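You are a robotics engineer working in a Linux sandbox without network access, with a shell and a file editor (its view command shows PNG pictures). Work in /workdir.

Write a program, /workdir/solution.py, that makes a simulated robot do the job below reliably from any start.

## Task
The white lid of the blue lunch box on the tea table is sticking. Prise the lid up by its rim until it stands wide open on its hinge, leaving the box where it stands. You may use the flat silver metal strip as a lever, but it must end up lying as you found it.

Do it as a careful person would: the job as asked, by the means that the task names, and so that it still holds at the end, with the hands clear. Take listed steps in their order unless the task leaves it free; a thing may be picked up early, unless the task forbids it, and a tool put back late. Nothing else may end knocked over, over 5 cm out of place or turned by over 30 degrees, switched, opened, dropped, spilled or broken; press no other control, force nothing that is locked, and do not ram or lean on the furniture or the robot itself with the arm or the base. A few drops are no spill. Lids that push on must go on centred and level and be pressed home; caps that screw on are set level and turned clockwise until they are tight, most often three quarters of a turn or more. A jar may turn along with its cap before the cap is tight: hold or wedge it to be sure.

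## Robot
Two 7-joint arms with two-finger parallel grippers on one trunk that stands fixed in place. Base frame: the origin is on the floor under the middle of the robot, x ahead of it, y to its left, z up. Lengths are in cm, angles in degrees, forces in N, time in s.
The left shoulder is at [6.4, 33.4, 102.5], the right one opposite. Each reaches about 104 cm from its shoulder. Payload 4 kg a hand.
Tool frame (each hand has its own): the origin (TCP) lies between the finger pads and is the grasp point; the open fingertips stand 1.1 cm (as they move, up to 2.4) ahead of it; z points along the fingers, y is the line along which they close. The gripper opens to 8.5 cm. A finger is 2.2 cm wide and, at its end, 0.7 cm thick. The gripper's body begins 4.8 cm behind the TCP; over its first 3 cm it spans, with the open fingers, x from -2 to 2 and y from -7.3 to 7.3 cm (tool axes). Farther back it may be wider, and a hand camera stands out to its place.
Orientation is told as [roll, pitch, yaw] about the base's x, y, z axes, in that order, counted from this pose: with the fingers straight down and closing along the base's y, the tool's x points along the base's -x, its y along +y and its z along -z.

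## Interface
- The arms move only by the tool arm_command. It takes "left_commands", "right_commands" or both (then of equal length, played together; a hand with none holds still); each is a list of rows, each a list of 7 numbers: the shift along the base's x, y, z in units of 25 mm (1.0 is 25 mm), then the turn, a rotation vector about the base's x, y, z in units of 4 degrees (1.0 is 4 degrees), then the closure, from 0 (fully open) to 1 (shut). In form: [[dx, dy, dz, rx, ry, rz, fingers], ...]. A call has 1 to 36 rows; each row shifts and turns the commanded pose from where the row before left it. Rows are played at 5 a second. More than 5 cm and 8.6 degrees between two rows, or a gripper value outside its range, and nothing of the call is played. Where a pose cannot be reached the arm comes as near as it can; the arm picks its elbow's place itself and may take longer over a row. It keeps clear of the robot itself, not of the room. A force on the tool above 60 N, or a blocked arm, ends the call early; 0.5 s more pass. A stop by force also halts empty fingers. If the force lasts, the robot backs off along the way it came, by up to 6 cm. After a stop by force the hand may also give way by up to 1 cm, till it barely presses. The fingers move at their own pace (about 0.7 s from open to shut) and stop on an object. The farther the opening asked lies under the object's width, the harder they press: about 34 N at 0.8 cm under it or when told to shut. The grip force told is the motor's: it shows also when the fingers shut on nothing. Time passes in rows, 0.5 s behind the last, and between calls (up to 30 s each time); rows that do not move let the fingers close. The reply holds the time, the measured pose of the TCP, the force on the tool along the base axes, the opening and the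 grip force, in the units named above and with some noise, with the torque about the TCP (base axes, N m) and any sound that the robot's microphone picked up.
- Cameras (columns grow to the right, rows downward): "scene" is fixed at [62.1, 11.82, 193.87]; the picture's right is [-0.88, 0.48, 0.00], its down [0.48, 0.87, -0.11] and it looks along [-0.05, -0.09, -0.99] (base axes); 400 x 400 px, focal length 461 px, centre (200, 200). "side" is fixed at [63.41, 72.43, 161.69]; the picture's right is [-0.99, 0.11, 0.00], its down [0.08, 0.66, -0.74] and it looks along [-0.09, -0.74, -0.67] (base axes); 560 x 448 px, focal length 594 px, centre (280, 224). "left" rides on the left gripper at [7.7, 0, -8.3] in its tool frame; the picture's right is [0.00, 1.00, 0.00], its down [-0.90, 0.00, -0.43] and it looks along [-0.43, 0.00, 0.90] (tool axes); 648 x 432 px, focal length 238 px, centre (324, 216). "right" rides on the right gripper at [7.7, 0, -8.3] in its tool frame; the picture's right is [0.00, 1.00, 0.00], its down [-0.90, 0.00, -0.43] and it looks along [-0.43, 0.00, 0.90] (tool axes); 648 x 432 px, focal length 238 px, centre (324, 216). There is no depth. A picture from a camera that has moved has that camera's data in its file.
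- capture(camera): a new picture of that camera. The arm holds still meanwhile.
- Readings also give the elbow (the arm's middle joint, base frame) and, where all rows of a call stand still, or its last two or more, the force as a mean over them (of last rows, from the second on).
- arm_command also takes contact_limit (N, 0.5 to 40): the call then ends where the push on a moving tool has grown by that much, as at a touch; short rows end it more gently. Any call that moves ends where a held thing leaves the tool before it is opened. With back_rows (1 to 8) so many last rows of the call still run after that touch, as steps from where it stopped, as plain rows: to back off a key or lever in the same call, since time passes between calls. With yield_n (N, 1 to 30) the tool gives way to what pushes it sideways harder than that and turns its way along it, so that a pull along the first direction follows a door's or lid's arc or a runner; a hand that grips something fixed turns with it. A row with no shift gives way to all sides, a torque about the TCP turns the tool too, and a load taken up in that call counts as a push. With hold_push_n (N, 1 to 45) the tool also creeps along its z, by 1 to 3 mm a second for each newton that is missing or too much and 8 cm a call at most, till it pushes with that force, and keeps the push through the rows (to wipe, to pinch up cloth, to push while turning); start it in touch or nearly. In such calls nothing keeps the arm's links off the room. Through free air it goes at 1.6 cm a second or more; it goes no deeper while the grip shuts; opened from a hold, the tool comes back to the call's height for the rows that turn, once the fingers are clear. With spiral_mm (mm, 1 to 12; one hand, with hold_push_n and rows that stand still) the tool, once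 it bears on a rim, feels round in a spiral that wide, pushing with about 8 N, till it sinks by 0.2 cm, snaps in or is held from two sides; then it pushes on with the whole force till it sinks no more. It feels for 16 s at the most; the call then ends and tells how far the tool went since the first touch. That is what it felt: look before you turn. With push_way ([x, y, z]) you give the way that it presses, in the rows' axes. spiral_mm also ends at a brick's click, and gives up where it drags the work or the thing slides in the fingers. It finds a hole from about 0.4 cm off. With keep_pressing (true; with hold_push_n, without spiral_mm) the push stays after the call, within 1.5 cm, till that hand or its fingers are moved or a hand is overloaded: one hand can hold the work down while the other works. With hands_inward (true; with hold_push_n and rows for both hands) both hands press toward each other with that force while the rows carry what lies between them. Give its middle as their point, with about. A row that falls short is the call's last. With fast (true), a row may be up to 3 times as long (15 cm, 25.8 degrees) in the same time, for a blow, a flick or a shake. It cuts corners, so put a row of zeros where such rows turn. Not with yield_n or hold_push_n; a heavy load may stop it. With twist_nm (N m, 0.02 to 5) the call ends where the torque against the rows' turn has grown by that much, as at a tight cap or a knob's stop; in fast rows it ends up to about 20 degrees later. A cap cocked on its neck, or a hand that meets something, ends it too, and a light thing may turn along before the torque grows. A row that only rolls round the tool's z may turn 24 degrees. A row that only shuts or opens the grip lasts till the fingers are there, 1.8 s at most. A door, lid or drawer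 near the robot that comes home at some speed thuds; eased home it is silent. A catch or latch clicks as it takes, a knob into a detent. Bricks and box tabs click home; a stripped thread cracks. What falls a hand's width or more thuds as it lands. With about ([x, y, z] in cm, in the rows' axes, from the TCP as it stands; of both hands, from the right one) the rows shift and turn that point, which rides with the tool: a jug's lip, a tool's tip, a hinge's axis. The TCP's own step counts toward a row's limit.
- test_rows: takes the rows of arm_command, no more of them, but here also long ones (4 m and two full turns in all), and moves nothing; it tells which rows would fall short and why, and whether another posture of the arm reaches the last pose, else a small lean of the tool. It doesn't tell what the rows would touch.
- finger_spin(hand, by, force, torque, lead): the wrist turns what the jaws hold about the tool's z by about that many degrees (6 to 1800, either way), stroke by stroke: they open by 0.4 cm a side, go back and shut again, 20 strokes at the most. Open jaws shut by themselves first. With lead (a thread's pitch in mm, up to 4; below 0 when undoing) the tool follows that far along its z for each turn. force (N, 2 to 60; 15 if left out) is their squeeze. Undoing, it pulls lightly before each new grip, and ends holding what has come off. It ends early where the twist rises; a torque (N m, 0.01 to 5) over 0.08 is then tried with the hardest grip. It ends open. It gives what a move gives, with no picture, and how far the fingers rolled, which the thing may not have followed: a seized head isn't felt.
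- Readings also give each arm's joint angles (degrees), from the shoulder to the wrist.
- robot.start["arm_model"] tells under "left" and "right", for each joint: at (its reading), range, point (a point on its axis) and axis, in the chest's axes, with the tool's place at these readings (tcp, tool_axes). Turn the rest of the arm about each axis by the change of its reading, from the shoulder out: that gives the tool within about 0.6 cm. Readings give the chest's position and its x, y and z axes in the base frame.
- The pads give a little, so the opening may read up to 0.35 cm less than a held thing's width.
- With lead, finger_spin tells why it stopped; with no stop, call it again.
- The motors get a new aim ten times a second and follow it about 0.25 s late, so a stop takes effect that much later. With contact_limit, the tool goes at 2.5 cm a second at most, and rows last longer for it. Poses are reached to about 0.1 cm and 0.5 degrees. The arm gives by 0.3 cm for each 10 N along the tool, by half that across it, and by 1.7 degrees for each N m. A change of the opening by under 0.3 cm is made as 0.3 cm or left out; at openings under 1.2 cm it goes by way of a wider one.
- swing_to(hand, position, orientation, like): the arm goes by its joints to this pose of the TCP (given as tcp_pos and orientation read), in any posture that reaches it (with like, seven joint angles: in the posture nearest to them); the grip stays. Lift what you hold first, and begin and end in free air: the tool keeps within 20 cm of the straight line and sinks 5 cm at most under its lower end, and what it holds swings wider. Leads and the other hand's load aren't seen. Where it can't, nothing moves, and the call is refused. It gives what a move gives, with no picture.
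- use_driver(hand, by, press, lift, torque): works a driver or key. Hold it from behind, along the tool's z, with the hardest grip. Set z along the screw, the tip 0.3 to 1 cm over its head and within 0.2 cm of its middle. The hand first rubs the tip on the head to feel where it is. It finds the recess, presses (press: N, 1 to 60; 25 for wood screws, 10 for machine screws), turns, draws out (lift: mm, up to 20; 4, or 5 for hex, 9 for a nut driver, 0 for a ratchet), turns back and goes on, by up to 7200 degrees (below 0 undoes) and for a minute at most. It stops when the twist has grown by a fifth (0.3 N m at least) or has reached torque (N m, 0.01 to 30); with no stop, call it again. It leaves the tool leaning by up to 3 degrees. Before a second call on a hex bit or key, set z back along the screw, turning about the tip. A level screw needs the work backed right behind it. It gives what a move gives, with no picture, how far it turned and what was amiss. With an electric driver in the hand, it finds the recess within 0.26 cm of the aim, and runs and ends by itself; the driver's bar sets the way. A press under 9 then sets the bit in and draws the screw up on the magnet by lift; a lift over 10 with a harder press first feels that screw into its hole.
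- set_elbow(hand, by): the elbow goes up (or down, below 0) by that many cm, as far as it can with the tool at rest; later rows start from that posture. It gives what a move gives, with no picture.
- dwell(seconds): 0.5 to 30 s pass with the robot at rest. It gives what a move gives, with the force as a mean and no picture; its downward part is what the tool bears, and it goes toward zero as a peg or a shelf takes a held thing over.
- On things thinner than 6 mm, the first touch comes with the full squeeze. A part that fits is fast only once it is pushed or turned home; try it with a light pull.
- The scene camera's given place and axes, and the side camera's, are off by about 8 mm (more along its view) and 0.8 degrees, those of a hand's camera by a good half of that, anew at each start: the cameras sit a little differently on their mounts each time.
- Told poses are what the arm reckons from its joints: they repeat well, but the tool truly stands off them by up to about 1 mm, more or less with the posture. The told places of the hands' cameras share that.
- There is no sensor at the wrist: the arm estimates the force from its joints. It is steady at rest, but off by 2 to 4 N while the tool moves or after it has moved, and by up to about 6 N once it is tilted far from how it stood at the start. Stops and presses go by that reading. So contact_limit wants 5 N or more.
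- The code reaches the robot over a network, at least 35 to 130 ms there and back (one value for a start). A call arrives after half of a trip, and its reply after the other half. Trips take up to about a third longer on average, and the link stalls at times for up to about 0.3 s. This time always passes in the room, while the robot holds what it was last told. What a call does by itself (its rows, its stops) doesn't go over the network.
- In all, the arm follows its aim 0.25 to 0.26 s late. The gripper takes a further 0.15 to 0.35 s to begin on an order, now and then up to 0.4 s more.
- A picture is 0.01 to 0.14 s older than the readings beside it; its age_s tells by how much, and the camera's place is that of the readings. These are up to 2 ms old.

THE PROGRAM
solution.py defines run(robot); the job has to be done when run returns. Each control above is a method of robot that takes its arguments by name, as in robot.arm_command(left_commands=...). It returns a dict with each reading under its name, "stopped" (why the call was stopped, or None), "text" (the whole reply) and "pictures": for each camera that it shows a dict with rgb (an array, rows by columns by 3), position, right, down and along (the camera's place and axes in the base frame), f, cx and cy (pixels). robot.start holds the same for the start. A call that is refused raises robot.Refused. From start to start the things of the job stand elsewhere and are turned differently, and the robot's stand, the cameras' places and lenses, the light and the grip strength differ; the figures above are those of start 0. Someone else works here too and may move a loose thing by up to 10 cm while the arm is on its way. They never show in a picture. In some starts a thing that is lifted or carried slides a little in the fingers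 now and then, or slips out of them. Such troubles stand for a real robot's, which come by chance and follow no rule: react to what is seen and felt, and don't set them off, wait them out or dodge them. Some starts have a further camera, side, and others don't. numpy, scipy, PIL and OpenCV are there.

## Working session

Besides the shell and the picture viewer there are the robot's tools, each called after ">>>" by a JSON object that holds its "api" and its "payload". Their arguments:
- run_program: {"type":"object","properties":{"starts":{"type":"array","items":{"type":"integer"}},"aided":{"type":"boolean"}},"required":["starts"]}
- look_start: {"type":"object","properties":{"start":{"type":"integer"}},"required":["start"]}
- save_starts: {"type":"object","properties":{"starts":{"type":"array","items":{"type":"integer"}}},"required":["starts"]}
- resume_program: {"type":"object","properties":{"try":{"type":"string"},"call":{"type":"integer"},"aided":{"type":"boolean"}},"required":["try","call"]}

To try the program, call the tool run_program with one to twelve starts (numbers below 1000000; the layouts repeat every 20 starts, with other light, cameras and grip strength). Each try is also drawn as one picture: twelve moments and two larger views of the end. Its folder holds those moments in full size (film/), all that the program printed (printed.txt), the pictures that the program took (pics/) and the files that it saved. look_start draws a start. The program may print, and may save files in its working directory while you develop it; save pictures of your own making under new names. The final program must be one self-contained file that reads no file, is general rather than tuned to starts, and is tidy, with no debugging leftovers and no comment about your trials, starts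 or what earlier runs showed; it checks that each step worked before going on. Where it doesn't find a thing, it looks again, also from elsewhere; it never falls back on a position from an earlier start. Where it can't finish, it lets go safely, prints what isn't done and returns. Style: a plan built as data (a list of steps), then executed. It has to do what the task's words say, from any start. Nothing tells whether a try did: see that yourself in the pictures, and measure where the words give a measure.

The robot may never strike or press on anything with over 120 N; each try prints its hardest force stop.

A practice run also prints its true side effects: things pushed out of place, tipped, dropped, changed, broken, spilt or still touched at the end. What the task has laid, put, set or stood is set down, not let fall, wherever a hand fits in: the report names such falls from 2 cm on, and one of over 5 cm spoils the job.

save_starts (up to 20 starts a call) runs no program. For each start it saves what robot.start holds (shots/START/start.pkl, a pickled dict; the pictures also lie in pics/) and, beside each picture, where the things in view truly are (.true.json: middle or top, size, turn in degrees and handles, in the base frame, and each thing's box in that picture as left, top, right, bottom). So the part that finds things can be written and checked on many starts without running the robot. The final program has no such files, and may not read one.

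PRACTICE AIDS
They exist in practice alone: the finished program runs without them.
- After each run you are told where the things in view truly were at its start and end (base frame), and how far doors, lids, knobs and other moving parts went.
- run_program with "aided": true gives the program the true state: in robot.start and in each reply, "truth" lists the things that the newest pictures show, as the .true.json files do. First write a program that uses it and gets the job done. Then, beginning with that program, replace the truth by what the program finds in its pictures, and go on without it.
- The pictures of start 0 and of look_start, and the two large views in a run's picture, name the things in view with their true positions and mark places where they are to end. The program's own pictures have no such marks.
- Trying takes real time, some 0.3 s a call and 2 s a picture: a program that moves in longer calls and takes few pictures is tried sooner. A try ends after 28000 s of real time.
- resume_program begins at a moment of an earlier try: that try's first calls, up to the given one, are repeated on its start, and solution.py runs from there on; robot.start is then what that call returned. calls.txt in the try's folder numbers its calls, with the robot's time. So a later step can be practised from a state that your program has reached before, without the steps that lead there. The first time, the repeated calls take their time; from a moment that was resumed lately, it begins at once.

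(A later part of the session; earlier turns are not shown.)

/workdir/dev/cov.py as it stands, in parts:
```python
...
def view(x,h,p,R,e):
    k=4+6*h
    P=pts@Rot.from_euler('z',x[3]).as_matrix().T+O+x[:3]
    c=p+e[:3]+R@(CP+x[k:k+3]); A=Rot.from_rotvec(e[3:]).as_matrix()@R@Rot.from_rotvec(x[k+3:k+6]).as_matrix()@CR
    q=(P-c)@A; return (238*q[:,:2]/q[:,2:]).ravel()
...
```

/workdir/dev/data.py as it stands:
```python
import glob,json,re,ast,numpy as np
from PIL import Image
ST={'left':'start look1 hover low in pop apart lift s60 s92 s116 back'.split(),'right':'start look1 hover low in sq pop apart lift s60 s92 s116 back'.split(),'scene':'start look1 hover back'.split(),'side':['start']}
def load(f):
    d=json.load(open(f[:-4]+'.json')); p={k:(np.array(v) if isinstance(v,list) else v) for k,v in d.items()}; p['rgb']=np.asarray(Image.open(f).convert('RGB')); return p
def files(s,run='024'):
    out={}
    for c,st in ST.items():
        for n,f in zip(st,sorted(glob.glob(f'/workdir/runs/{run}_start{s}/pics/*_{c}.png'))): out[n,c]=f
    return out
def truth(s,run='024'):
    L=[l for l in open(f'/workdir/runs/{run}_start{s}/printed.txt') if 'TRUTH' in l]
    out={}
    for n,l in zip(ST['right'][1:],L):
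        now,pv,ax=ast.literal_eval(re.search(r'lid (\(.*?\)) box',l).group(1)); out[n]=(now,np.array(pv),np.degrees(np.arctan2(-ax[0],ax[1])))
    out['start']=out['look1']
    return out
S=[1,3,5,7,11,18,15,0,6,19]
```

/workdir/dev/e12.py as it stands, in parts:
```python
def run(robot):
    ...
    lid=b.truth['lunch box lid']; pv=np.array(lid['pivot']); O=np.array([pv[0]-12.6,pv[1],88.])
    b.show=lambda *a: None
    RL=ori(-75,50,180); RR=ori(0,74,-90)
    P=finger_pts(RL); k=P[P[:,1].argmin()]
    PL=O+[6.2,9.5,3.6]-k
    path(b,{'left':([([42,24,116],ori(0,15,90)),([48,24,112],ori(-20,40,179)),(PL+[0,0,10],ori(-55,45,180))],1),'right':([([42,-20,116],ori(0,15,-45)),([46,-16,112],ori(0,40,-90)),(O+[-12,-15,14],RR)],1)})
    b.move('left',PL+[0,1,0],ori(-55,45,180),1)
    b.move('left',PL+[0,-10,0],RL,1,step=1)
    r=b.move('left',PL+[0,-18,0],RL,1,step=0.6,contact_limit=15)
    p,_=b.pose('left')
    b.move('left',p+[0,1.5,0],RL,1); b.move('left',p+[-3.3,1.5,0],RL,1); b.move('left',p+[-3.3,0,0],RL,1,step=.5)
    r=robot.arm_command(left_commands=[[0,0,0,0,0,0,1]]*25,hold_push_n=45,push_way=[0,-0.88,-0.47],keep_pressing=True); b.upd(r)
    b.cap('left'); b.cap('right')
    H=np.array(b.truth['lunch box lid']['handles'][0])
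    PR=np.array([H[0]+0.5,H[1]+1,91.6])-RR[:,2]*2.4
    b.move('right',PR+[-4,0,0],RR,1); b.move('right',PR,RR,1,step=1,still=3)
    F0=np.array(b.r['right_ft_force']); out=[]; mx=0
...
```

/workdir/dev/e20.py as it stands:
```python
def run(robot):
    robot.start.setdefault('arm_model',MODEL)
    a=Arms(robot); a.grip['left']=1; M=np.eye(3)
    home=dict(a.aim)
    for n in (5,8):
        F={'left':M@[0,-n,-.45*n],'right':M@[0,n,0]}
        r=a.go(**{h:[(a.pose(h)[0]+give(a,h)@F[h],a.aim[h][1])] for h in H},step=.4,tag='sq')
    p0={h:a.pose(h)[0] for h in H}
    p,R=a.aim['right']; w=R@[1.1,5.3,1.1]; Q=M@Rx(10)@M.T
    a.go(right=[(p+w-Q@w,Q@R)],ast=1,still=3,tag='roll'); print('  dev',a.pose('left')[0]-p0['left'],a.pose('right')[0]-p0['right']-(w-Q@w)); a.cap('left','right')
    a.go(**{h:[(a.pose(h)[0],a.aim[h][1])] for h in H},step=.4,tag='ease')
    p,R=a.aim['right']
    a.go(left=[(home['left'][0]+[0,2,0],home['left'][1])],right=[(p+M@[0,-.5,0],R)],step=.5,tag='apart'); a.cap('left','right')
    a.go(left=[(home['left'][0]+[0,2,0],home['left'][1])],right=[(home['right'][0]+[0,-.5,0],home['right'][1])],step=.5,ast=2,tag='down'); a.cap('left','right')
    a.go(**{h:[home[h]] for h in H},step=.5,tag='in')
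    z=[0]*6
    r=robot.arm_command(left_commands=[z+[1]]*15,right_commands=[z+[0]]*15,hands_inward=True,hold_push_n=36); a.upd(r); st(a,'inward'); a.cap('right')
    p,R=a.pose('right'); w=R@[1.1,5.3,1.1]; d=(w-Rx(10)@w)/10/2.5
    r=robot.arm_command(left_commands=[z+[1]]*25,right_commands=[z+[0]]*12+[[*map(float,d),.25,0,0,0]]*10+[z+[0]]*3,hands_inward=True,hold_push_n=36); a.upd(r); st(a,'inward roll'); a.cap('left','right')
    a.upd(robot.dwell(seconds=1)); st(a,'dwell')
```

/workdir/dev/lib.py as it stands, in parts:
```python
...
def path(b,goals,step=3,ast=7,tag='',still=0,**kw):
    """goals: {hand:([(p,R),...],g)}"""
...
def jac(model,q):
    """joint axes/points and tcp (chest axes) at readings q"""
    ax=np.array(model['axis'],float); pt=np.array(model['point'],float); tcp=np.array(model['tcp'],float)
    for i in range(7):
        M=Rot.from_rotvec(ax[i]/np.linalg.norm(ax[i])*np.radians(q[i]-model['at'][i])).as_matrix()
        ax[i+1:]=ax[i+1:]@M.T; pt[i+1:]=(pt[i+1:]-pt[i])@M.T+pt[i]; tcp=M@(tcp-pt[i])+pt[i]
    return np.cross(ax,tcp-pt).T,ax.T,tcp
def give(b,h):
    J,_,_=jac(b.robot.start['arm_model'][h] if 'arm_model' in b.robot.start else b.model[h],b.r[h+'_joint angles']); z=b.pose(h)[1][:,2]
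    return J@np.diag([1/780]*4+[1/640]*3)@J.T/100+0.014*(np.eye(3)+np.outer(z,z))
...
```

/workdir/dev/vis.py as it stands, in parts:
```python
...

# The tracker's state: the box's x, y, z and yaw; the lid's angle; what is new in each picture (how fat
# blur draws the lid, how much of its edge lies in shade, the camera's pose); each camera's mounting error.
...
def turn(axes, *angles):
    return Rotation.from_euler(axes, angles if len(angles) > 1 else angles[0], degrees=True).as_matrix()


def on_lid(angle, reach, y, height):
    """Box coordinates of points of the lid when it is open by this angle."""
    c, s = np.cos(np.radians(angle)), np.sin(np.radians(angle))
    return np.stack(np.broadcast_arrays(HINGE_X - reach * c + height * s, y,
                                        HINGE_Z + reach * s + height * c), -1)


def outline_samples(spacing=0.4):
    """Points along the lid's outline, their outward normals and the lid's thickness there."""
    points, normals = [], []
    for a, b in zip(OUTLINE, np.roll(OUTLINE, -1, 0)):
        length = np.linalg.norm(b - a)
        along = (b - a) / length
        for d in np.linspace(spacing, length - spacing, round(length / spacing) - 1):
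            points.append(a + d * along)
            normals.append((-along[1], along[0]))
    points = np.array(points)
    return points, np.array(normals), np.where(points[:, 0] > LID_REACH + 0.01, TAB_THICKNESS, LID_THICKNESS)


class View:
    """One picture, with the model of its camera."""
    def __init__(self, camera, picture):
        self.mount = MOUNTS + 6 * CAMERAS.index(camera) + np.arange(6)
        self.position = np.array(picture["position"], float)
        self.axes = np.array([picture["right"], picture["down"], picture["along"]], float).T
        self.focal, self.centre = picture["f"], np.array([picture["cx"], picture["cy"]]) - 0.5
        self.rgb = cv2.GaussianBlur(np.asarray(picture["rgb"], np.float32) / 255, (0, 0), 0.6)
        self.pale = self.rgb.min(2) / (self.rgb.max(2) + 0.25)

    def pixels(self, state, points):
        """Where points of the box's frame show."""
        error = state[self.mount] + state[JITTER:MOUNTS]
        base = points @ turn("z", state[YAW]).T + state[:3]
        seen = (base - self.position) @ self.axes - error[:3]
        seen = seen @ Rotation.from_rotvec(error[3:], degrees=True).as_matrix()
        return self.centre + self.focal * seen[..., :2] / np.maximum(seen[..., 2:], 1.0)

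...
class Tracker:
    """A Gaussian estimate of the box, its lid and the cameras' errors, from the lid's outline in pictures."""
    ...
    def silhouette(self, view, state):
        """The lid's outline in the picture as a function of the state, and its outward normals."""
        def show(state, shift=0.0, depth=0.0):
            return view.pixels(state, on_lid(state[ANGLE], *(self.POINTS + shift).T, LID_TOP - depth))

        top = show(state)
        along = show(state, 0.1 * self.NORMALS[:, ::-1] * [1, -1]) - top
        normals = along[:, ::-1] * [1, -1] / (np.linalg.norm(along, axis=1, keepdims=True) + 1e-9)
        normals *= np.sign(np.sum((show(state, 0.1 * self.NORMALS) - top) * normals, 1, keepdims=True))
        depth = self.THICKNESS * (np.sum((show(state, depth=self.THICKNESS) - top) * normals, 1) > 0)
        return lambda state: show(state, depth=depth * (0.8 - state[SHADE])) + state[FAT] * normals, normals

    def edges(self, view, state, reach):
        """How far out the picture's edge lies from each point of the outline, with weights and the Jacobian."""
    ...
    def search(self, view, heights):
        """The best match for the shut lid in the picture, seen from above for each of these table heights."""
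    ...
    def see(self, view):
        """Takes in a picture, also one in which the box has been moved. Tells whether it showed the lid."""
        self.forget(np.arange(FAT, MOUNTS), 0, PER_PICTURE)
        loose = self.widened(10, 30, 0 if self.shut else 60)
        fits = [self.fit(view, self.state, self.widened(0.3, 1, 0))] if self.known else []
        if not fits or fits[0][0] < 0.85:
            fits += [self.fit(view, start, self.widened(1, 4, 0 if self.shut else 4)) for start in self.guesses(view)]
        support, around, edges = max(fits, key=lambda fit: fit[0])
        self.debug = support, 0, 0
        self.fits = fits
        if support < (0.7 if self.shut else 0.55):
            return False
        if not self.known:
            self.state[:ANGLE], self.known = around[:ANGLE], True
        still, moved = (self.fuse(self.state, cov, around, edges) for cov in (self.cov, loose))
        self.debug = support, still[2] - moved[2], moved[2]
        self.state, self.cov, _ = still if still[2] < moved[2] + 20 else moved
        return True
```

```bash
cd /workdir; python3 - <<'E'
import re,sys,numpy as np,glob
sys.path.insert(0,'dev')
from data import *
for s in S:
    L=[l for l in open(f'runs/024_start{s}/printed.txt') if l.startswith(('sq','roll'))]
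    print(s,[[round(float(np.linalg.norm(np.array(m.split(),float))),2) for m in re.findall(r'err \[([^\]]*)\]',l)] for l in L[-2:]], 'blocked' in ''.join(L))
for f in sorted(glob.glob('runs/0[12]*/printed.txt')):
    for l in open(f):
        if 'blocked' in l: print(f[5:18],re.findall(r'err \[([^\]]*)\]',l),re.search(r'stopped in row[^:]*',l).group(0))
from vis import *
import pickle,json
for s in range(20):
    st=pickle.load(open(f'shots/{s}/start.pkl','rb'))
    T=[t for t in json.load(open(f'shots/{s}/pics/000_scene.true.json'))['things'] if t['name']=='lunch box lid'][0]
    line=''
    for c,p in st['pictures'].items():
        t=Tracker(); ok=t.see(View(c,p)); pv=t.state[:3]+turn('z',t.state[3])@[12.5,0,4.8]
        line+=f' {c} {t.debug[0]:.2f} '+(f'{np.linalg.norm(pv-T["pivot"]):.1f}cm {t.state[3]:.0f}deg' if ok else '--')
    print(s,line)
E
```

```text
1 [[3.46, 3.09], [3.38, 3.08]] False
3 [[3.23, 2.82], [3.2, 2.76]] False
5 [[3.47, 3.1], [3.44, 3.01]] False
7 [[2.96, 2.68], [2.96, 2.63]] False
11 [[3.21, 2.76], [3.14, 2.69]] False
18 [[3.24, 3.0], [3.16, 3.04]] False
15 [[2.93, 2.6], [2.89, 2.51]] False
0 [[2.98, 2.67], [2.89, 2.64]] False
6 [[3.2, 3.0], [3.17, 2.94]] False
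19 [[3.2, 2.84], [3.19, 2.78]] False
014_start0/pr [] stopped in row 4 (left hand)
017_start12/p [] stopped in row 5 (right hand)
025_start18/p [] stopped in row 15 (left hand)
025_start18/p [] stopped in row 25 (right hand)
0  scene 1.00 1.4cm -0deg right 0.65 -- left 0.18 -- side 1.00 2.3cm 0deg
1  scene 1.00 1.9cm -0deg right 0.38 -- left 0.19 -- side 0.99 1.6cm -0deg
2  scene 1.00 1.1cm 1deg right 0.73 0.6cm -1deg left 0.31 -- side 0.97 1.6cm 0deg
3  scene 1.00 1.7cm -1deg right 0.87 0.9cm -0deg left 0.65 -- side 0.99 0.4cm -0deg
4  scene 1.00 0.9cm 0deg right 0.36 -- left 0.80 0.9cm 0deg side 0.98 0.7cm -0deg
5  scene 1.00 1.1cm 1deg right 0.36 -- left 0.82 0.6cm -0deg side 0.64 --
6  scene 0.95 2.5cm -1deg right 0.45 -- left 0.67 -- side 0.85 0.4cm -0deg
7  scene 1.00 1.8cm 0deg right 0.64 -- left 0.76 1.4cm 1deg side 0.65 --
8  scene 0.97 4.3cm -0deg right 0.25 -- left 0.94 0.9cm 0deg side 1.00 1.3cm -0deg
9  scene 1.00 1.0cm 0deg right 0.90 0.5cm -0deg left 0.92 0.7cm -0deg side 0.92 6.1cm -1deg
10  scene 1.00 2.1cm 0deg right 0.78 3.0cm 0deg left 0.65 -- side 0.98 1.0cm -0deg
11  scene 1.00 1.9cm 0deg right 0.86 1.3cm -0deg left 0.80 0.8cm -0deg side 0.99 1.8cm 0deg
12  scene 1.00 0.8cm 0deg right 0.75 1.4cm 0deg left 0.49 -- side 0.73 55.0cm -88deg
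13  scene 1.00 1.4cm -1deg right 0.42 -- left 0.69 -- side 1.00 1.2cm 0deg
14  scene 1.00 1.9cm 1deg right 0.52 -- left 0.74 4.6cm 1deg side 1.00 1.6cm 0deg
15  scene 1.00 1.8cm -0deg right 0.36 -- left 0.52 -- side 1.00 2.2cm -0deg
16  scene 1.00 1.1cm 0deg right 0.78 0.9cm -0deg left 0.76 1.6cm 0deg side 1.00 1.6cm -0deg
17  scene 1.00 2.1cm 0deg right 0.82 1.3cm 1deg left 0.79 1.5cm 0deg side 0.70 65.7cm -89deg
18  scene 1.00 0.6cm -0deg right 0.78 3.1cm 1deg left 0.41 -- side 0.93 6.6cm -1deg
19  scene 1.00 2.8cm 0deg right 0.96 0.9cm 0deg left 0.71 1.7cm -0deg side 0.78 4.2cm 1deg
```

```bash
cd /workdir; cat > solution.py <<'E'
"""Prise the sticking lid of the lunch box up and swing it wide open.

The box is too light to stay down by itself, so the left hand's shut fingers and
the right hand's outer finger clamp it by its side walls. The right hand's other
finger then lies under the tab on the lid's rim, and a roll of that hand levers
the lid free. The same finger carries the tab round the hinge. The metal strip
is not needed and is left alone.

Lengths are in cm, angles in degrees, forces in N. The box's frame has its origin
on the table under the middle of the front wall, X into the box, Y left, Z up.
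"""
from collections import namedtuple

import cv2
import numpy as np
from scipy.spatial.transform import Rotation

HANDS = ("left", "right")


def turn(axes, angles):
    return Rotation.from_euler(axes, angles, degrees=True).as_matrix()


def turn_between(old, new):
    """The rotation vector that takes one set of axes to another."""
    return Rotation.from_matrix(new @ old.T).as_rotvec(degrees=True)


# ---------------------------------------------------------------- the box

HINGE_X, HINGE_Z, HALF_WIDTH = 12.5, 4.8, 9.5
# The lid is measured from its hinge: reach toward the tab, Y, and height.
LID_REACH, TAB_REACH, LID_TOP = 12.5, 14.3, 0.6
LID_THICKNESS, TAB_THICKNESS = 0.5, 0.3
OUTLINE = np.array([(0, 9.45), (LID_REACH, 9.45), (LID_REACH, 2.5), (TAB_REACH, 2.5),
                    (TAB_REACH, -2.5), (LID_REACH, -2.5), (LID_REACH, -9.45), (0, -9.45)])
# Lid angles: clear of its catch, staying up by itself, wide open, at its stop.
FREE, STANDING, WIDE_OPEN, STOP = 1.3, 60, 110, 120
MAY_SHIFT, MAY_TURN = 2.0, 10


def on_lid(angle, reach, y, height):
    """Box coordinates of points of the lid when it is open by this angle."""
    c, s = np.cos(np.radians(angle)), np.sin(np.radians(angle))
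    return np.stack(np.broadcast_arrays(HINGE_X - reach * c + height * s, y,
                                        HINGE_Z + reach * s + height * c), -1)


def outline_samples(spacing=0.4):
    """Points along the lid's outline, their outward normals and the lid's thickness there."""
    points, normals = [], []
    for a, b in zip(OUTLINE, np.roll(OUTLINE, -1, 0)):
        length = np.linalg.norm(b - a)
        along = (b - a) / length
        for distance in np.linspace(spacing, length - spacing, round(length / spacing) - 1):
            points.append(a + distance * along)
            normals.append((-along[1], along[0]))
    points = np.array(points)
    on_tab = points[:, 0] > LID_REACH + spacing / 2
    return points, np.array(normals), np.where(on_tab, TAB_THICKNESS, LID_THICKNESS)


# ---------------------------------------------------------------- seeing

# The tracker's state: the box's x, y, z and yaw; the lid's angle; what is new in each picture
# (how fat blur draws the lid, how much of its edge lies in shade, jitter of the camera's pose);
# and six mounting errors for each camera. Below are the spreads expected of them.
YAW, ANGLE, FAT, SHADE, JITTER, MOUNTS = 3, 4, 5, 6, 7, 13
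CAMERAS = ("scene", "side", "left", "right")
UNSEEN_BOX = [50, 50, 20, 180, 0.05]
PER_PICTURE = [0.4, 0.4, 0.04, 0.04, 0.04, 0.05, 0.05, 0.05]
FIXED_MOUNT = [0.8, 0.8, 1.5, 0.8, 0.8, 0.8]
HAND_MOUNT = [0.4, 0.4, 0.6, 0.45, 0.45, 0.45]
# The share of the outline that has to show: where the lid was expected, and anywhere else.
SHOWN_AS_EXPECTED, SHOWN_ELSEWHERE = 0.6, 0.8

Fit = namedtuple("Fit", "shown around miss weight jacobian")


class View:
    """One picture, reduced to how pale it is, with the model of its camera."""

    def __init__(self, camera, picture):
        self.mount = MOUNTS + 6 * CAMERAS.index(camera) + np.arange(6)
        self.position = np.array(picture["position"], float)
        self.axes = np.array([picture["right"], picture["down"], picture["along"]], float).T
        self.focal, self.centre = picture["f"], np.array([picture["cx"], picture["cy"]]) - 0.5
        rgb = cv2.GaussianBlur(np.asarray(picture["rgb"], np.float32) / 255, (0, 0), 0.6)
        self.pale = rgb.min(2) / (rgb.max(2) + 0.25)

    def pixels(self, state, points):
        """Where points of the box's frame show."""
        error = state[self.mount] + state[JITTER:MOUNTS]
        seen = (points @ turn("z", state[YAW]).T + state[:3] - self.position) @ self.axes - error[:3]
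        seen = seen @ Rotation.from_rotvec(error[3:], degrees=True).as_matrix()
        return self.centre + self.focal * seen[..., :2] / np.maximum(seen[..., 2:], 1.0)

    def holds(self, pixels):
        return np.all((pixels > 3) & (pixels < np.array(self.pale.shape[::-1]) - 4), -1)

    def sample(self, pixels):
        return cv2.remap(self.pale, np.float32(pixels), None, cv2.INTER_LINEAR,
                         borderMode=cv2.BORDER_REPLICATE)

    def edge_on(self, state):
        """Whether the lid is seen so nearly from its edge that its outline tells nothing."""
        middle, over = on_lid(state[ANGLE], LID_REACH / 2, 0, np.array([0, 1]))
        ray = (self.position - state[:3]) @ turn("z", state[YAW]) - middle
        return abs(ray @ (over - middle)) < 0.25 * np.linalg.norm(ray)


class Tracker:
    """A Gaussian estimate of the box, its lid and the cameras' errors, from the lid's outline."""

    POINTS, NORMALS, THICKNESS = outline_samples()

    def __init__(self):
        spread = UNSEEN_BOX + PER_PICTURE + 2 * FIXED_MOUNT + 2 * HAND_MOUNT
        self.state, self.cov = np.zeros(len(spread)), np.diag(np.square(spread))
        self.known, self.shut = False, True

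    @property
    def frame(self):
        return self.state[:3].copy(), turn("z", self.state[YAW])

    @property
    def angle(self):
        return self.state[ANGLE]

    @property
    def doubt(self):
        return np.sqrt(np.diag(self.cov)[:3].max())

    def touched(self, angle):
        """Notes that the hands have been at the box and should have left its lid near this angle."""
        self.forget([ANGLE], angle, 5)
        self.cov, self.shut = self.widened(0.5, 2, 0), False

    def see(self, view):
        """Takes in a picture, also one in which the box has been moved. Tells whether it showed the lid."""
        self.forget(np.arange(FAT, MOUNTS), 0, PER_PICTURE)
        fits = [(self.fit(view, self.state), SHOWN_AS_EXPECTED)] if self.known else []
        if not fits or fits[0][0].shown < 0.85:
            fits += [(self.fit(view, guess), SHOWN_ELSEWHERE) for guess in self.guesses(view)]
        fits = [fit for fit, least in fits if fit.shown >= least and not view.edge_on(fit.around)]
        if not fits:
            return False
        best = max(fits, key=lambda fit: fit.shown)
        if not self.known:
            self.state[:ANGLE], self.known = best.around[:ANGLE], True
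        still = self.fuse(self.state, self.cov, best)
        moved = self.fuse(self.state, self.widened(10, 30, 60), best)
        self.state, self.cov, _ = still if still[2] < moved[2] + 20 else moved
        return True

    def forget(self, index, values, spread):
        self.state[index], self.cov[index], self.cov[:, index] = values, 0, 0
        self.cov[index, index] = np.square(spread)

    def widened(self, shift, yaw, angle):
        """The covariance if the box may have slid and turned, and a loose lid swung, by about so much."""
        spread = np.zeros(len(self.state))
        spread[:FAT] = shift, shift, 0, yaw, 0 if self.shut else angle
        return self.cov + np.diag(spread ** 2)

    def guesses(self, view):
        """States to fit from when a picture does not show what was expected."""
        heights = [self.state[2]] if self.known else range(65, 111, 5)
        angles = [] if self.shut else range(0, STOP + 1, 6)
        swung = [np.r_[self.state[:ANGLE], angle, self.state[FAT:]] for angle in angles]
        return [self.search(view, heights)] + swung

    def search(self, view, heights):
        """The best match for a level lid in the picture, seen from above for each table height."""
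        grid = np.dstack(np.meshgrid(np.arange(20, 126), np.arange(-55, 56), HINGE_Z + LID_TOP))
        # The template is drawn five times as fine as the grid: the lid, less a ring around it.
        shape = np.zeros((145, 145), np.uint8)
        cv2.fillPoly(shape, [np.int32(np.round(72 + 5 * (OUTLINE * [-1, 1] + [HINGE_X / 2, 0])))], 1)
        ring = cv2.dilate(shape, np.ones((21, 21))) - shape
        template = np.float32(shape / shape.sum() - ring / ring.sum())
        matches = []
        for z in heights:
            pixels = view.pixels(np.r_[0, 0, z, 0, 0, self.state[FAT:]], grid)
            above = np.where(view.holds(pixels), view.sample(pixels), np.median(view.pale))
            for yaw in range(-180, 180, 6):
                kernel = cv2.warpAffine(template, cv2.getRotationMatrix2D((72, 72), -yaw, 1), (145, 145))
                kernel = cv2.resize(kernel, (29, 29), interpolation=cv2.INTER_AREA)
                _, score, _, (column, row) = cv2.minMaxLoc(cv2.filter2D(above, -1, kernel))
                x, y, _ = grid[row, column] - turn("z", yaw)[:, 0] * HINGE_X / 2
                matches.append((score, x, y, z, yaw, 0))
        return np.r_[max(matches)[1:], self.state[FAT:]]

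    def fit(self, view, guess):
        """Draws the outline onto the picture's edges, looking less far to its sides each time."""
        pixels_per_cm = view.focal / np.linalg.norm(guess[:3] - view.position)
        state, cov = guess, self.widened(1, 4, 4)
        for reach in (2, 1.5, 1, 0.6, 0.3, 0, 0, 0):
            fit = self.measure(view, state, np.clip(np.round(reach * pixels_per_cm), 3, 40))
            state = self.fuse(guess, cov, fit)[0]
        return fit

    def silhouette(self, view, around):
        """The lid's outline in the picture as a function of the state, and its outward normals."""
        def show(state, shift=0.0, depth=0.0):
            return view.pixels(state, on_lid(state[ANGLE], *(self.POINTS + shift).T, LID_TOP - depth))

        def square_to(vectors):
            return vectors[:, ::-1] * [1, -1]

        top = show(around)
        normals = square_to(show(around, 0.1 * square_to(self.NORMALS)) - top)
        normals /= np.linalg.norm(normals, axis=1, keepdims=True) + 1e-9
        normals *= np.sign(np.sum((show(around, 0.1 * self.NORMALS) - top) * normals, 1, keepdims=True))
        side_shows = np.sum((show(around, depth=self.THICKNESS) - top) * normals, 1) > 0

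        def outline(state):
            depth = side_shows * self.THICKNESS * (0.8 - state[SHADE])
            return show(state, depth=depth) + state[FAT] * normals

        return outline, normals

    def measure(self, view, state, reach):
        """How many pixels out from each point of the outline the paleness drops most steeply."""
        outline, normals = self.silhouette(view, state)
        pixels = outline(state)
        offsets = np.arange(-reach - 1.5, reach + 1.51, 0.5)
        profile = view.sample(pixels[:, None] + offsets[:, None] * normals[:, None])
        drop, offsets = profile[:, :-4] - profile[:, 4:], offsets[2:-2]
        best = 1 + np.argmax((drop * np.exp(-0.5 * (offsets / reach) ** 2))[:, 1:-1], 1)
        before, peak, after = (drop[np.arange(len(best)), best + i] for i in (-1, 0, 1))
        between = 0.25 * (after - before) / np.maximum(2 * peak - before - after, 1e-6)
        miss = offsets[best] + np.clip(between, -0.5, 0.5)
        weight = view.holds(pixels) * (peak > 0.05) / (1 + (3 * miss / reach) ** 2) ** 2
        jacobian = np.zeros((len(miss), len(state)))
        for i, nudge in enumerate(0.01 * np.eye(MOUNTS, len(state))):
            jacobian[:, i] = np.sum((outline(state + nudge) - pixels) * normals, 1) / 0.01
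        jacobian[:, view.mount] = jacobian[:, JITTER:MOUNTS]
        return Fit(np.mean((weight > 0) & (np.abs(miss) < 1)), state, miss, weight, jacobian)

    @staticmethod
    def fuse(mean, cov, fit):
        """Joins a prior with measured edges. Gives the new mean, its covariance and the misfit."""
        stiffness = np.linalg.inv(cov)
        miss = fit.miss + fit.jacobian @ (fit.around - mean)
        cov = np.linalg.inv(stiffness + fit.jacobian.T @ (fit.weight[:, None] * fit.jacobian))
        step = cov @ fit.jacobian.T @ (fit.weight * miss)
        misfit = step @ stiffness @ step + fit.weight @ (miss - fit.jacobian @ step) ** 2
        return mean + step, (cov + cov.T) / 2, misfit


# ---------------------------------------------------------------- moving

FINGERS_DOWN = np.diag([-1.0, 1.0, -1.0])
CLOSURE = {"left": 1, "right": 0}
ROW_CM, ROW_DEGREES, ROWS_PER_CALL = 2.5, 4, 36
JOINT_STIFFNESS = np.array([780] * 4 + [640] * 3)  # N m per radian
TOOL_GIVE = 0.014  # cm per N across the tool, twice that along it


class Arms:
    """Both arms. A pose is a position and axes; a route is a list of poses for each hand that moves."""

    def __init__(self, robot):
        self.robot, self.reading = robot, robot.start
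        self.aim = {hand: self.pose(hand) for hand in HANDS}

    def pose(self, hand):
        return (np.array(self.reading[f"{hand}_tcp_pos"], float),
                turn("xyz", self.reading[f"{hand}_orientation"]) @ FINGERS_DOWN)

    def rows(self, route, stride, swivel):
        """The rows that take the hands from their aims along a route, leg by leg together."""
        rows = {hand: [] for hand in route}
        for leg in range(max(map(len, route.values()))):
            changes = {}
            for hand, poses in route.items():
                old, new = self.aim[hand], poses[min(leg, len(poses) - 1)]
                changes[hand], self.aim[hand] = (new[0] - old[0], turn_between(old[1], new[1])), new
            count = int(np.ceil(max(max(np.linalg.norm(shift) / stride, np.linalg.norm(spin) / swivel, 1)
                                    for shift, spin in changes.values())))
            for hand, (shift, spin) in changes.items():
                rows[hand] += [np.r_[shift / ROW_CM, spin / ROW_DEGREES] / count] * count
        return rows

    def play(self, route, stride=3.0, swivel=7.0, wait=0, **options):
        """Plays a route after so many still rows. Tells whether it ran without a stop."""
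        still = [np.zeros(6)]
        commands = {f"{hand}_commands": [[*map(float, row), CLOSURE[hand]]
                                         for row in wait * still + rows + 2 * still]
                    for hand, rows in self.rows(route, stride, swivel).items()}
        for first in range(0, max(map(len, commands.values())), ROWS_PER_CALL):
            part = {name: rows[first:first + ROWS_PER_CALL] for name, rows in commands.items()}
            self.reading = self.robot.arm_command(**part, **options)
            if self.reading["stopped"]:
                self.aim_at_rest()
                return False
        return True

    def reach(self, route, **options):
        """Plays a route through free air, corrects its end once if need be, and tells whether it got there."""
        ends = {hand: poses[-1:] for hand, poses in route.items()}
        for way in (route, ends):
            if not self.play(way, **options):
                return False
            if all(np.linalg.norm(self.pose(hand)[0] - self.aim[hand][0]) < 0.35
                   and np.linalg.norm(turn_between(self.pose(hand)[1], self.aim[hand][1])) < 2 for hand in route):
                return True
            self.aim_at_rest()
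        return False

    def aim_at_rest(self):
        self.aim = {hand: self.pose(hand) for hand in HANDS}

    def give(self, hand):
        """How far the tool gives per newton in each direction, with the arm as it stands."""
        model = self.robot.start["arm_model"][hand]
        axes, points, tcp = (np.array(model[key], float) for key in ("axis", "point", "tcp"))
        for i, change in enumerate(np.subtract(self.reading[f"{hand}_joint angles"], model["at"])):
            swing = Rotation.from_rotvec(axes[i] * change, degrees=True)
            axes[i:], points[i:] = swing.apply(axes[i:]), swing.apply(points[i:] - points[i]) + points[i]
            tcp = swing.apply(tcp - points[i]) + points[i]
        jacobian = (np.cross(axes, tcp - points) @ np.array(self.reading["chest axes"])).T
        along = self.pose(hand)[1][:, 2]
        return jacobian / JOINT_STIFFNESS @ jacobian.T / 100 + TOOL_GIVE * (np.eye(3) + np.outer(along, along))

    def press(self, forces, deepest=3.4):
        """Aims the hands past where they stand, so far that the arms' give makes these forces."""
        offsets = {hand: self.give(hand) @ force for hand, force in forces.items()}
        share = min(1, deepest / max(1e-6, *map(np.linalg.norm, offsets.values())))
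        return self.play({hand: [(self.pose(hand)[0] + share * offset, self.aim[hand][1])]
                          for hand, offset in offsets.items()}, stride=0.4)

    def relax(self):
        return self.press({hand: np.zeros(3) for hand in HANDS})


# ---------------------------------------------------------------- where the hands go, in the box's frame

def attitude(heading, tilt, spin):
    """Tool axes for fingers tilted out of the vertical toward a heading, and spun about their own line."""
    return turn("ZYZ", [heading, -tilt, spin]) @ FINGERS_DOWN


def tool_at(position, heading, tilt, spin):
    return np.array(position, float), attitude(heading, tilt, spin)


LEFT_AXES, RIGHT_AXES = attitude(-55, 35, 180), attitude(19, 55, 180)
# Points of the fingertips in the tool's frame: those that bear on the walls, the one that
# lifts the tab, and the one about which the right hand rolls.
LEFT_TIP, RIGHT_TIP = np.array([1.1, 0.6, 2.4]), np.array([1.1, 4.26, 1.1])
LIFTING_TIP, FULCRUM = np.array([1.1, -4.26, 1.1]), np.array([1.1, 5.3, 1.1])
LIFTING_Y, FINGER_SLOPE = -1.9, 36.5


def left_at(x, y, z):
    """The left hand, so far off its place on the left wall."""
    return np.array([2.2 + x, HALF_WIDTH + y, 3.6 + z]) - LEFT_AXES @ LEFT_TIP, LEFT_AXES


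def right_at(x, y, z):
    """The right hand, so far off its place on the right wall and under the tab."""
    return np.array([2.2 + x, -HALF_WIDTH + y, 3.85 + z]) - RIGHT_AXES @ RIGHT_TIP, RIGHT_AXES


def under_tab(angle, overlap):
    """The right hand, with its lifting finger so far in under the tab of a lid open by this angle."""
    slope = np.radians(max(angle, FINGER_SLOPE))
    edge = on_lid(angle, TAB_REACH, LIFTING_Y, LID_TOP - TAB_THICKNESS)
    return edge + overlap * np.array([np.cos(slope), 0, -np.sin(slope)]) - RIGHT_AXES @ LIFTING_TIP, RIGHT_AXES


def in_base(frame, route):
    origin, axes = frame
    return {hand: [(origin + axes @ position, axes @ tool) for position, tool in poses]
            for hand, poses in route.items()}


# Seeing the box before and after the wrists turn over sets the cameras' errors apart from its place.
IN_FRONT = {"left": [tool_at((-18, 20, 28), -35, 45, 60)],
            "right": [tool_at((-18, -14, 28), 25, 45, -50)]}
ABOVE = {"left": [tool_at((-10, 20, 25), -45, 40, 150), left_at(0, 2, 12)],
         "right": [tool_at((-13, -12, 25), 22, 48, -150), right_at(-5, -1, 12)]}
NEAR = {"left": [left_at(0, 1.8, 4)], "right": [right_at(-4, -1, 4)]}
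BESIDE = {"left": [left_at(0, 1.5, 0)], "right": [right_at(-4, -0.8, 0)]}
SEATED = {"left": [left_at(0, 0.8, 0), left_at(0, 0, 0)], "right": [right_at(0, -0.8, 0), right_at(0, 0, 0)]}
UNSEATED = {"left": [left_at(0, 2, 0)], "right": [right_at(-0.7, -0.7, 0)]}
LEFT_AWAY = {"left": [left_at(0, 4, 4), left_at(-6, 8, 12)]}
OVERHEAD = {"right": [(np.array([-2, -5, 32]), RIGHT_AXES)]}
PARKED = {"left": [left_at(-14, 8, 18)], "right": [(np.array([-20, -8, 28]), RIGHT_AXES)]}
# Places to look from while the box has not been found; these are in the base's frame.
LOOKOUTS = [{"left": [tool_at((38, 24, 124), -15, 55, 40)], "right": [tool_at((38, -24, 124), 15, 55, -40)]},
            {"left": [tool_at((44, 16, 126), 5, 65, 25)], "right": [tool_at((44, -16, 126), -5, 65, -25)]}]


# ---------------------------------------------------------------- the job

CLAMP_STAGES = (8, 18, 26)
CLAMP_WAYS = {"left": np.array([0, -1, -0.45]), "right": np.array([0, 1, 0])}
# How to lever, each time the lid has not let go yet: the roll, and what to add to the call.
EFFORTS = [(10, {}),
           (11, {"wait": 10, "hands_inward": True, "hold_push_n": 35}),
           (11, {"wait": 10, "hands_inward": True, "hold_push_n": 43})]
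GENTLY = {"stride": 0.7, "contact_limit": 12}
ATTEMPTS = 6


class Job:
    """The actions that the plan is made of. Each tells whether it worked."""

    def __init__(self, robot):
        self.robot, self.arms, self.tracker = robot, Arms(robot), Tracker()
        self.efforts = iter(EFFORTS)
        self.stood = None

    def look(self, cameras=("scene", "left", "right")):
        views = [View(camera, self.robot.capture(camera=camera)["pictures"][camera]) for camera in cameras]
        return sum(self.tracker.see(view) for view in views) > 0

    def go(self, route, **options):
        return self.arms.reach(in_base(self.tracker.frame, route), **options)

    def moved_from(self, frame):
        """How far the box has slid and turned since it had this frame."""
        origin, axes = self.tracker.frame
        return np.linalg.norm(origin - frame[0]), np.linalg.norm(turn_between(frame[1], axes))

    def find(self):
        pictures = self.robot.start["pictures"]
        return (self.tracker.known
                or any(self.tracker.see(View(name, pictures[name])) for name in CAMERAS if name in pictures)
                or any(self.arms.reach(lookout) and self.look() for lookout in LOOKOUTS))

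    def survey(self, route):
        """Measures the box from places that are well clear of it."""
        return self.go(route) and self.look()

    def approach(self, route, tolerance):
        """Comes closer, and checks that the box is surely where the hands took it to be."""
        frame = self.tracker.frame
        if not (self.tracker.doubt < 0.25 and self.go(route, **GENTLY) and self.look(HANDS)):
            return False
        shift, yaw = self.moved_from(frame)
        return shift < tolerance and np.radians(yaw) * HALF_WIDTH < tolerance

    def prise(self):
        """Clamps the box, levers the tab up, lets go, and checks that the lid stays ajar."""
        roll, options = next(self.efforts, EFFORTS[-1])
        self.stood = self.stood or self.tracker.frame
        axes = self.tracker.frame[1]
        if all(self.arms.press({hand: force * axes @ CLAMP_WAYS[hand] for hand in HANDS})
               for force in CLAMP_STAGES):
            position, tool = level = self.arms.aim["right"]
            rolled = axes @ turn("x", roll) @ axes.T @ tool
            lever = [(position + (tool - rolled) @ FULCRUM, rolled), level]
            self.arms.play({"left": [self.arms.aim["left"]], "right": lever}, swivel=1.01, **options)
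        self.tracker.touched(2 * FREE)
        return (self.arms.relax() and self.go(UNSEATED, stride=0.5, swivel=2)
                and self.look(("right", "left")) and self.tracker.angle > FREE)

    def carry(self, first, last, overlap):
        """Takes the lifting finger round the hinge."""
        angles = np.linspace(first, last, 2 + int(abs(last - first) / 4))
        done = self.go({"right": [under_tab(angle, overlap) for angle in angles]}, stride=1.1, swivel=3)
        self.tracker.touched(last)
        return done

    def lift(self, angle):
        return (self.carry(0, angle, overlap=1.4) and self.look(("right", "left"))
                and abs(self.tracker.angle - angle) < 5)

    def swing(self, angle):
        """Carries the tab on; a lid that stands by itself is met from a little before it."""
        lead = 12 if self.tracker.angle > STANDING else 0
        return self.carry(min(self.tracker.angle, angle) - lead, angle, overlap=1.15)

    def inspect(self, route):
        return self.go(route) and self.look(("right", "scene")) and self.tracker.angle > WIDE_OPEN

    def let_go(self):
        """Takes the load off, lowers a lid that would fall, draws both hands clear and looks again."""
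        if not self.tracker.known:
            return
        self.arms.relax()
        origin, axes = self.tracker.frame
        here = (self.arms.pose("right")[0] - origin) @ axes
        off, angle = min((np.linalg.norm(under_tab(a, 1.15)[0] - here), a) for a in range(STOP + 1))
        if not self.tracker.shut and off < 1.5 and 5 < angle < 85:
            self.carry(angle, 0, overlap=1.15)
        route = {}
        for hand, clear in (("left", (0, 2, 0)), ("right", (-4, -0.7, 0))):
            position, tool = self.arms.pose(hand)
            rise = np.clip(origin[2] + 22 - position[2], 0, 14)
            route[hand] = [(position + axes @ clear, tool), (position + axes @ clear + [0, 0, rise], tool)]
        self.arms.reach(route, stride=1.5)
        self.look()


# A step is left out once the lid is known to be open by its last figure.
Step = namedtuple("Step", "aim action arguments needed_below")
ALWAYS = np.inf
PLAN = [
    Step("find the lunch box", Job.find, (), ALWAYS),
    Step("measure the box from the front", Job.survey, (IN_FRONT,), STANDING),
    Step("measure the box from above", Job.survey, (ABOVE,), STANDING),
    Step("come near the box", Job.approach, (NEAR, 1.0), STANDING),
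    Step("come down beside the box", Job.approach, (BESIDE, 0.6), STANDING),
    Step("set the fingers on the walls and under the tab", Job.approach, (SEATED, 0.5), FREE),
    Step("prise the lid free", Job.prise, (), FREE),
    Step("take the left hand away", Job.go, (LEFT_AWAY,), STANDING),
    Step("lift the lid", Job.lift, (28,), STANDING),
    Step("swing the lid over", Job.swing, (STOP - 2,), WIDE_OPEN),
    Step("see the lid stand wide open", Job.inspect, (OVERHEAD,), ALWAYS),
    Step("take the hands clear", Job.go, (PARKED,), ALWAYS),
]


def attempt(job, action, *arguments):
    try:
        return action(job, *arguments)
    except job.robot.Refused as refusal:
        print(f"A call was refused: {refusal}")
        job.arms.aim_at_rest()
        return False


def first_failure(job):
    """Works through the plan. Gives the step that failed, or None."""
    for step in PLAN:
        if job.tracker.angle < step.needed_below and not attempt(job, step.action, *step.arguments):
            return step
    return None


def run(robot):
    job = Job(robot)
    for _ in range(ATTEMPTS):
        failed = first_failure(job)
        if failed is None:
            break
        print(f"Could not {failed.aim}; letting go.")
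        attempt(job, Job.let_go)
    else:
        print(f"Not done: could not {failed.aim}, nor go on from there.")
        return
    shift, yaw = job.moved_from(job.stood or job.tracker.frame)
    print(f"The lid stands at {job.tracker.angle:.0f} degrees; "
          f"the box moved {shift:.1f} cm and turned {yaw:.0f} degrees.")
    if shift > MAY_SHIFT or yaw > MAY_TURN:
        print("Not done as asked: the box did not stay where it stood.")
E
cp solution.py dev/v1.py
cat > dev/tv3.py <<'E'
import sys,time,pickle,json; sys.path[:0]=['dev','.']
from data import *; from solution import *
import lib
np.set_printoptions(precision=2,suppress=True,linewidth=200)
st=pickle.load(open('shots/3/start.pkl','rb'))
class Rb: start=st
a=Arms(Rb); r=dict(st); r['right_joint angles']=list(np.add(st['right_joint angles'],[10,-20,15,5,30,-20,40])); a.reading=r
class Bb:
    robot=Rb; 
    def pose(s,h): return a.pose(h)
b=Bb(); b.r=r
print(a.give('right')-lib.give(b,'right'))
seq=[('start','scene'),('look1','scene'),('look1','left'),('look1','right'),('hover','scene'),('hover','left'),('hover','right'),('low','left'),('low','right'),('in','left'),('in','right')]
for s in S:
    F=files(s); T=truth(s); t=Tracker(); line=''
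    for k in seq: line+=str(int(t.see(View(k[1],load(F[k])))))
    pv=t.state[:3]+turn('z',t.state[3])@[12.5,0,4.8]; line+=f' {pv-T["in"][1]} doubt {t.doubt:.2f}'
    for stg,exp in (('apart',3),('lift',28),('s92',92),('s116',118),('back',120)):
        t.touched(exp); line+=f' |{stg}'
        for c in ('right','left','scene'):
            if (stg,c) not in F: continue
            ok=t.see(View(c,load(F[stg,c])))
            line+=f' {c[0]}'+(f'{t.state[ANGLE]-T[stg][0]:+.1f}' if ok else ' -- ')
        pv=t.state[:3]+turn('z',t.state[3])@[12.5,0,4.8]
        line+=f' d{np.linalg.norm(pv-T[stg][1]):.2f}/{t.doubt:.2f}'
    print(s,line)
for s in range(20):
    st=pickle.load(open(f'shots/{s}/start.pkl','rb'))
    T=[t for t in json.load(open(f'shots/{s}/pics/000_scene.true.json'))['things'] if t['name']=='lunch box lid'][0]
    for c,p in st['pictures'].items():
        t=Tracker(); ok=t.see(View(c,p)); pv=t.state[:3]+turn('z',t.state[3])@[12.5,0,4.8]
        if (c=='scene' and not ok) or (ok and np.linalg.norm(pv-T["pivot"])>5): print(s,c,ok,pv)
E
python3 dev/tv3.py
```

```text
[[-0.  0. -0.]
 [ 0. -0. -0.]
 [-0. -0. -0.]]
1 11111111101 [ 0.1  -0.04 -0.01] doubt 0.07 |apart r+0.0 l --  d0.15/0.09 |lift r+0.1 l --  d0.17/0.09 |s92 r --  l --  d0.07/0.51 |s116 r+0.4 l --  d0.24/0.12 |back r+5.1 l --  s --  d0.14/0.11
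3 11111111101 [-0.01 -0.02  0.09] doubt 0.07 |apart r+0.1 l --  d0.11/0.09 |lift r-0.0 l --  d0.10/0.09 |s92 r --  l --  d0.10/0.51 |s116 r+0.2 l --  d0.18/0.11 |back r+5.0 l --  s+3.1 d0.14/0.10
5 11111111101 [ 0.04 -0.03  0.  ] doubt 0.07 |apart r+0.2 l --  d0.14/0.09 |lift r-0.1 l --  d0.13/0.09 |s92 r --  l --  d0.07/0.51 |s116 r-0.3 l --  d0.26/0.12 |back r+5.0 l --  s+3.0 d0.07/0.10
7 11111111101 [-0.01  0.04 -0.  ] doubt 0.07 |apart r-0.0 l --  d0.07/0.09 |lift r-0.3 l --  d0.03/0.09 |s92 r --  l --  d0.03/0.51 |s116 r-0.5 l --  d0.31/0.11 |back r+5.7 l --  s+4.1 d0.20/0.10
11 11111111101 [-0.08 -0.03  0.08] doubt 0.07 |apart r+0.1 l --  d0.11/0.09 |lift r-0.1 l-0.1 d0.09/0.07 |s92 r --  l --  d0.09/0.51 |s116 r-0.4 l --  d0.31/0.11 |back r+4.7 l --  s+3.9 d0.19/0.10
18 11111111111 [-0.07 -0.07  0.12] doubt 0.07 |apart r-0.1 l --  d0.14/0.08 |lift r-0.0 l-0.1 d0.14/0.07 |s92 r --  l --  d0.14/0.51 |s116 r --  l --  d0.14/0.71 |back r+5.4 l --  s --  d0.17/0.11
15 11111111101 [ 0.01 -0.05 -0.02] doubt 0.07 |apart r+0.1 l --  d0.09/0.09 |lift r-0.0 l-0.2 d0.11/0.07 |s92 r --  l --  d0.11/0.51 |s116 r-0.3 l --  d0.29/0.10 |back r-1.3 l --  s-1.0 d0.45/0.10
0 11111111101 [-0.13 -0.    0.12] doubt 0.07 |apart r+0.2 l --  d0.14/0.08 |lift r-0.1 l --  d0.16/0.08 |s92 r --  l --  d0.16/0.51 |s116 r-0.4 l --  d0.20/0.11 |back r+5.1 l --  s+3.8 d0.26/0.10
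6 11111111101 [ 0.02 -0.05  0.05] doubt 0.07 |apart r+0.0 l --  d0.08/0.09 |lift r-0.1 l --  d0.08/0.09 |s92 r --  l --  d0.08/0.51 |s116 r-0.4 l --  d0.32/0.11 |back r-1.6 l --  s --  d0.51/0.12
19 11111111101 [-0.15 -0.06  0.11] doubt 0.07 |apart r-0.0 l --  d0.24/0.09 |lift r-0.1 l-0.2 d0.12/0.07 |s92 r --  l --  d0.19/0.51 |s116 r-0.2 l --  d0.15/0.10 |back r-0.9 l --  s --  d0.28/0.11
9 side True [81.32  3.14 98.43]
18 side True [81.8   2.09 99.15]
```

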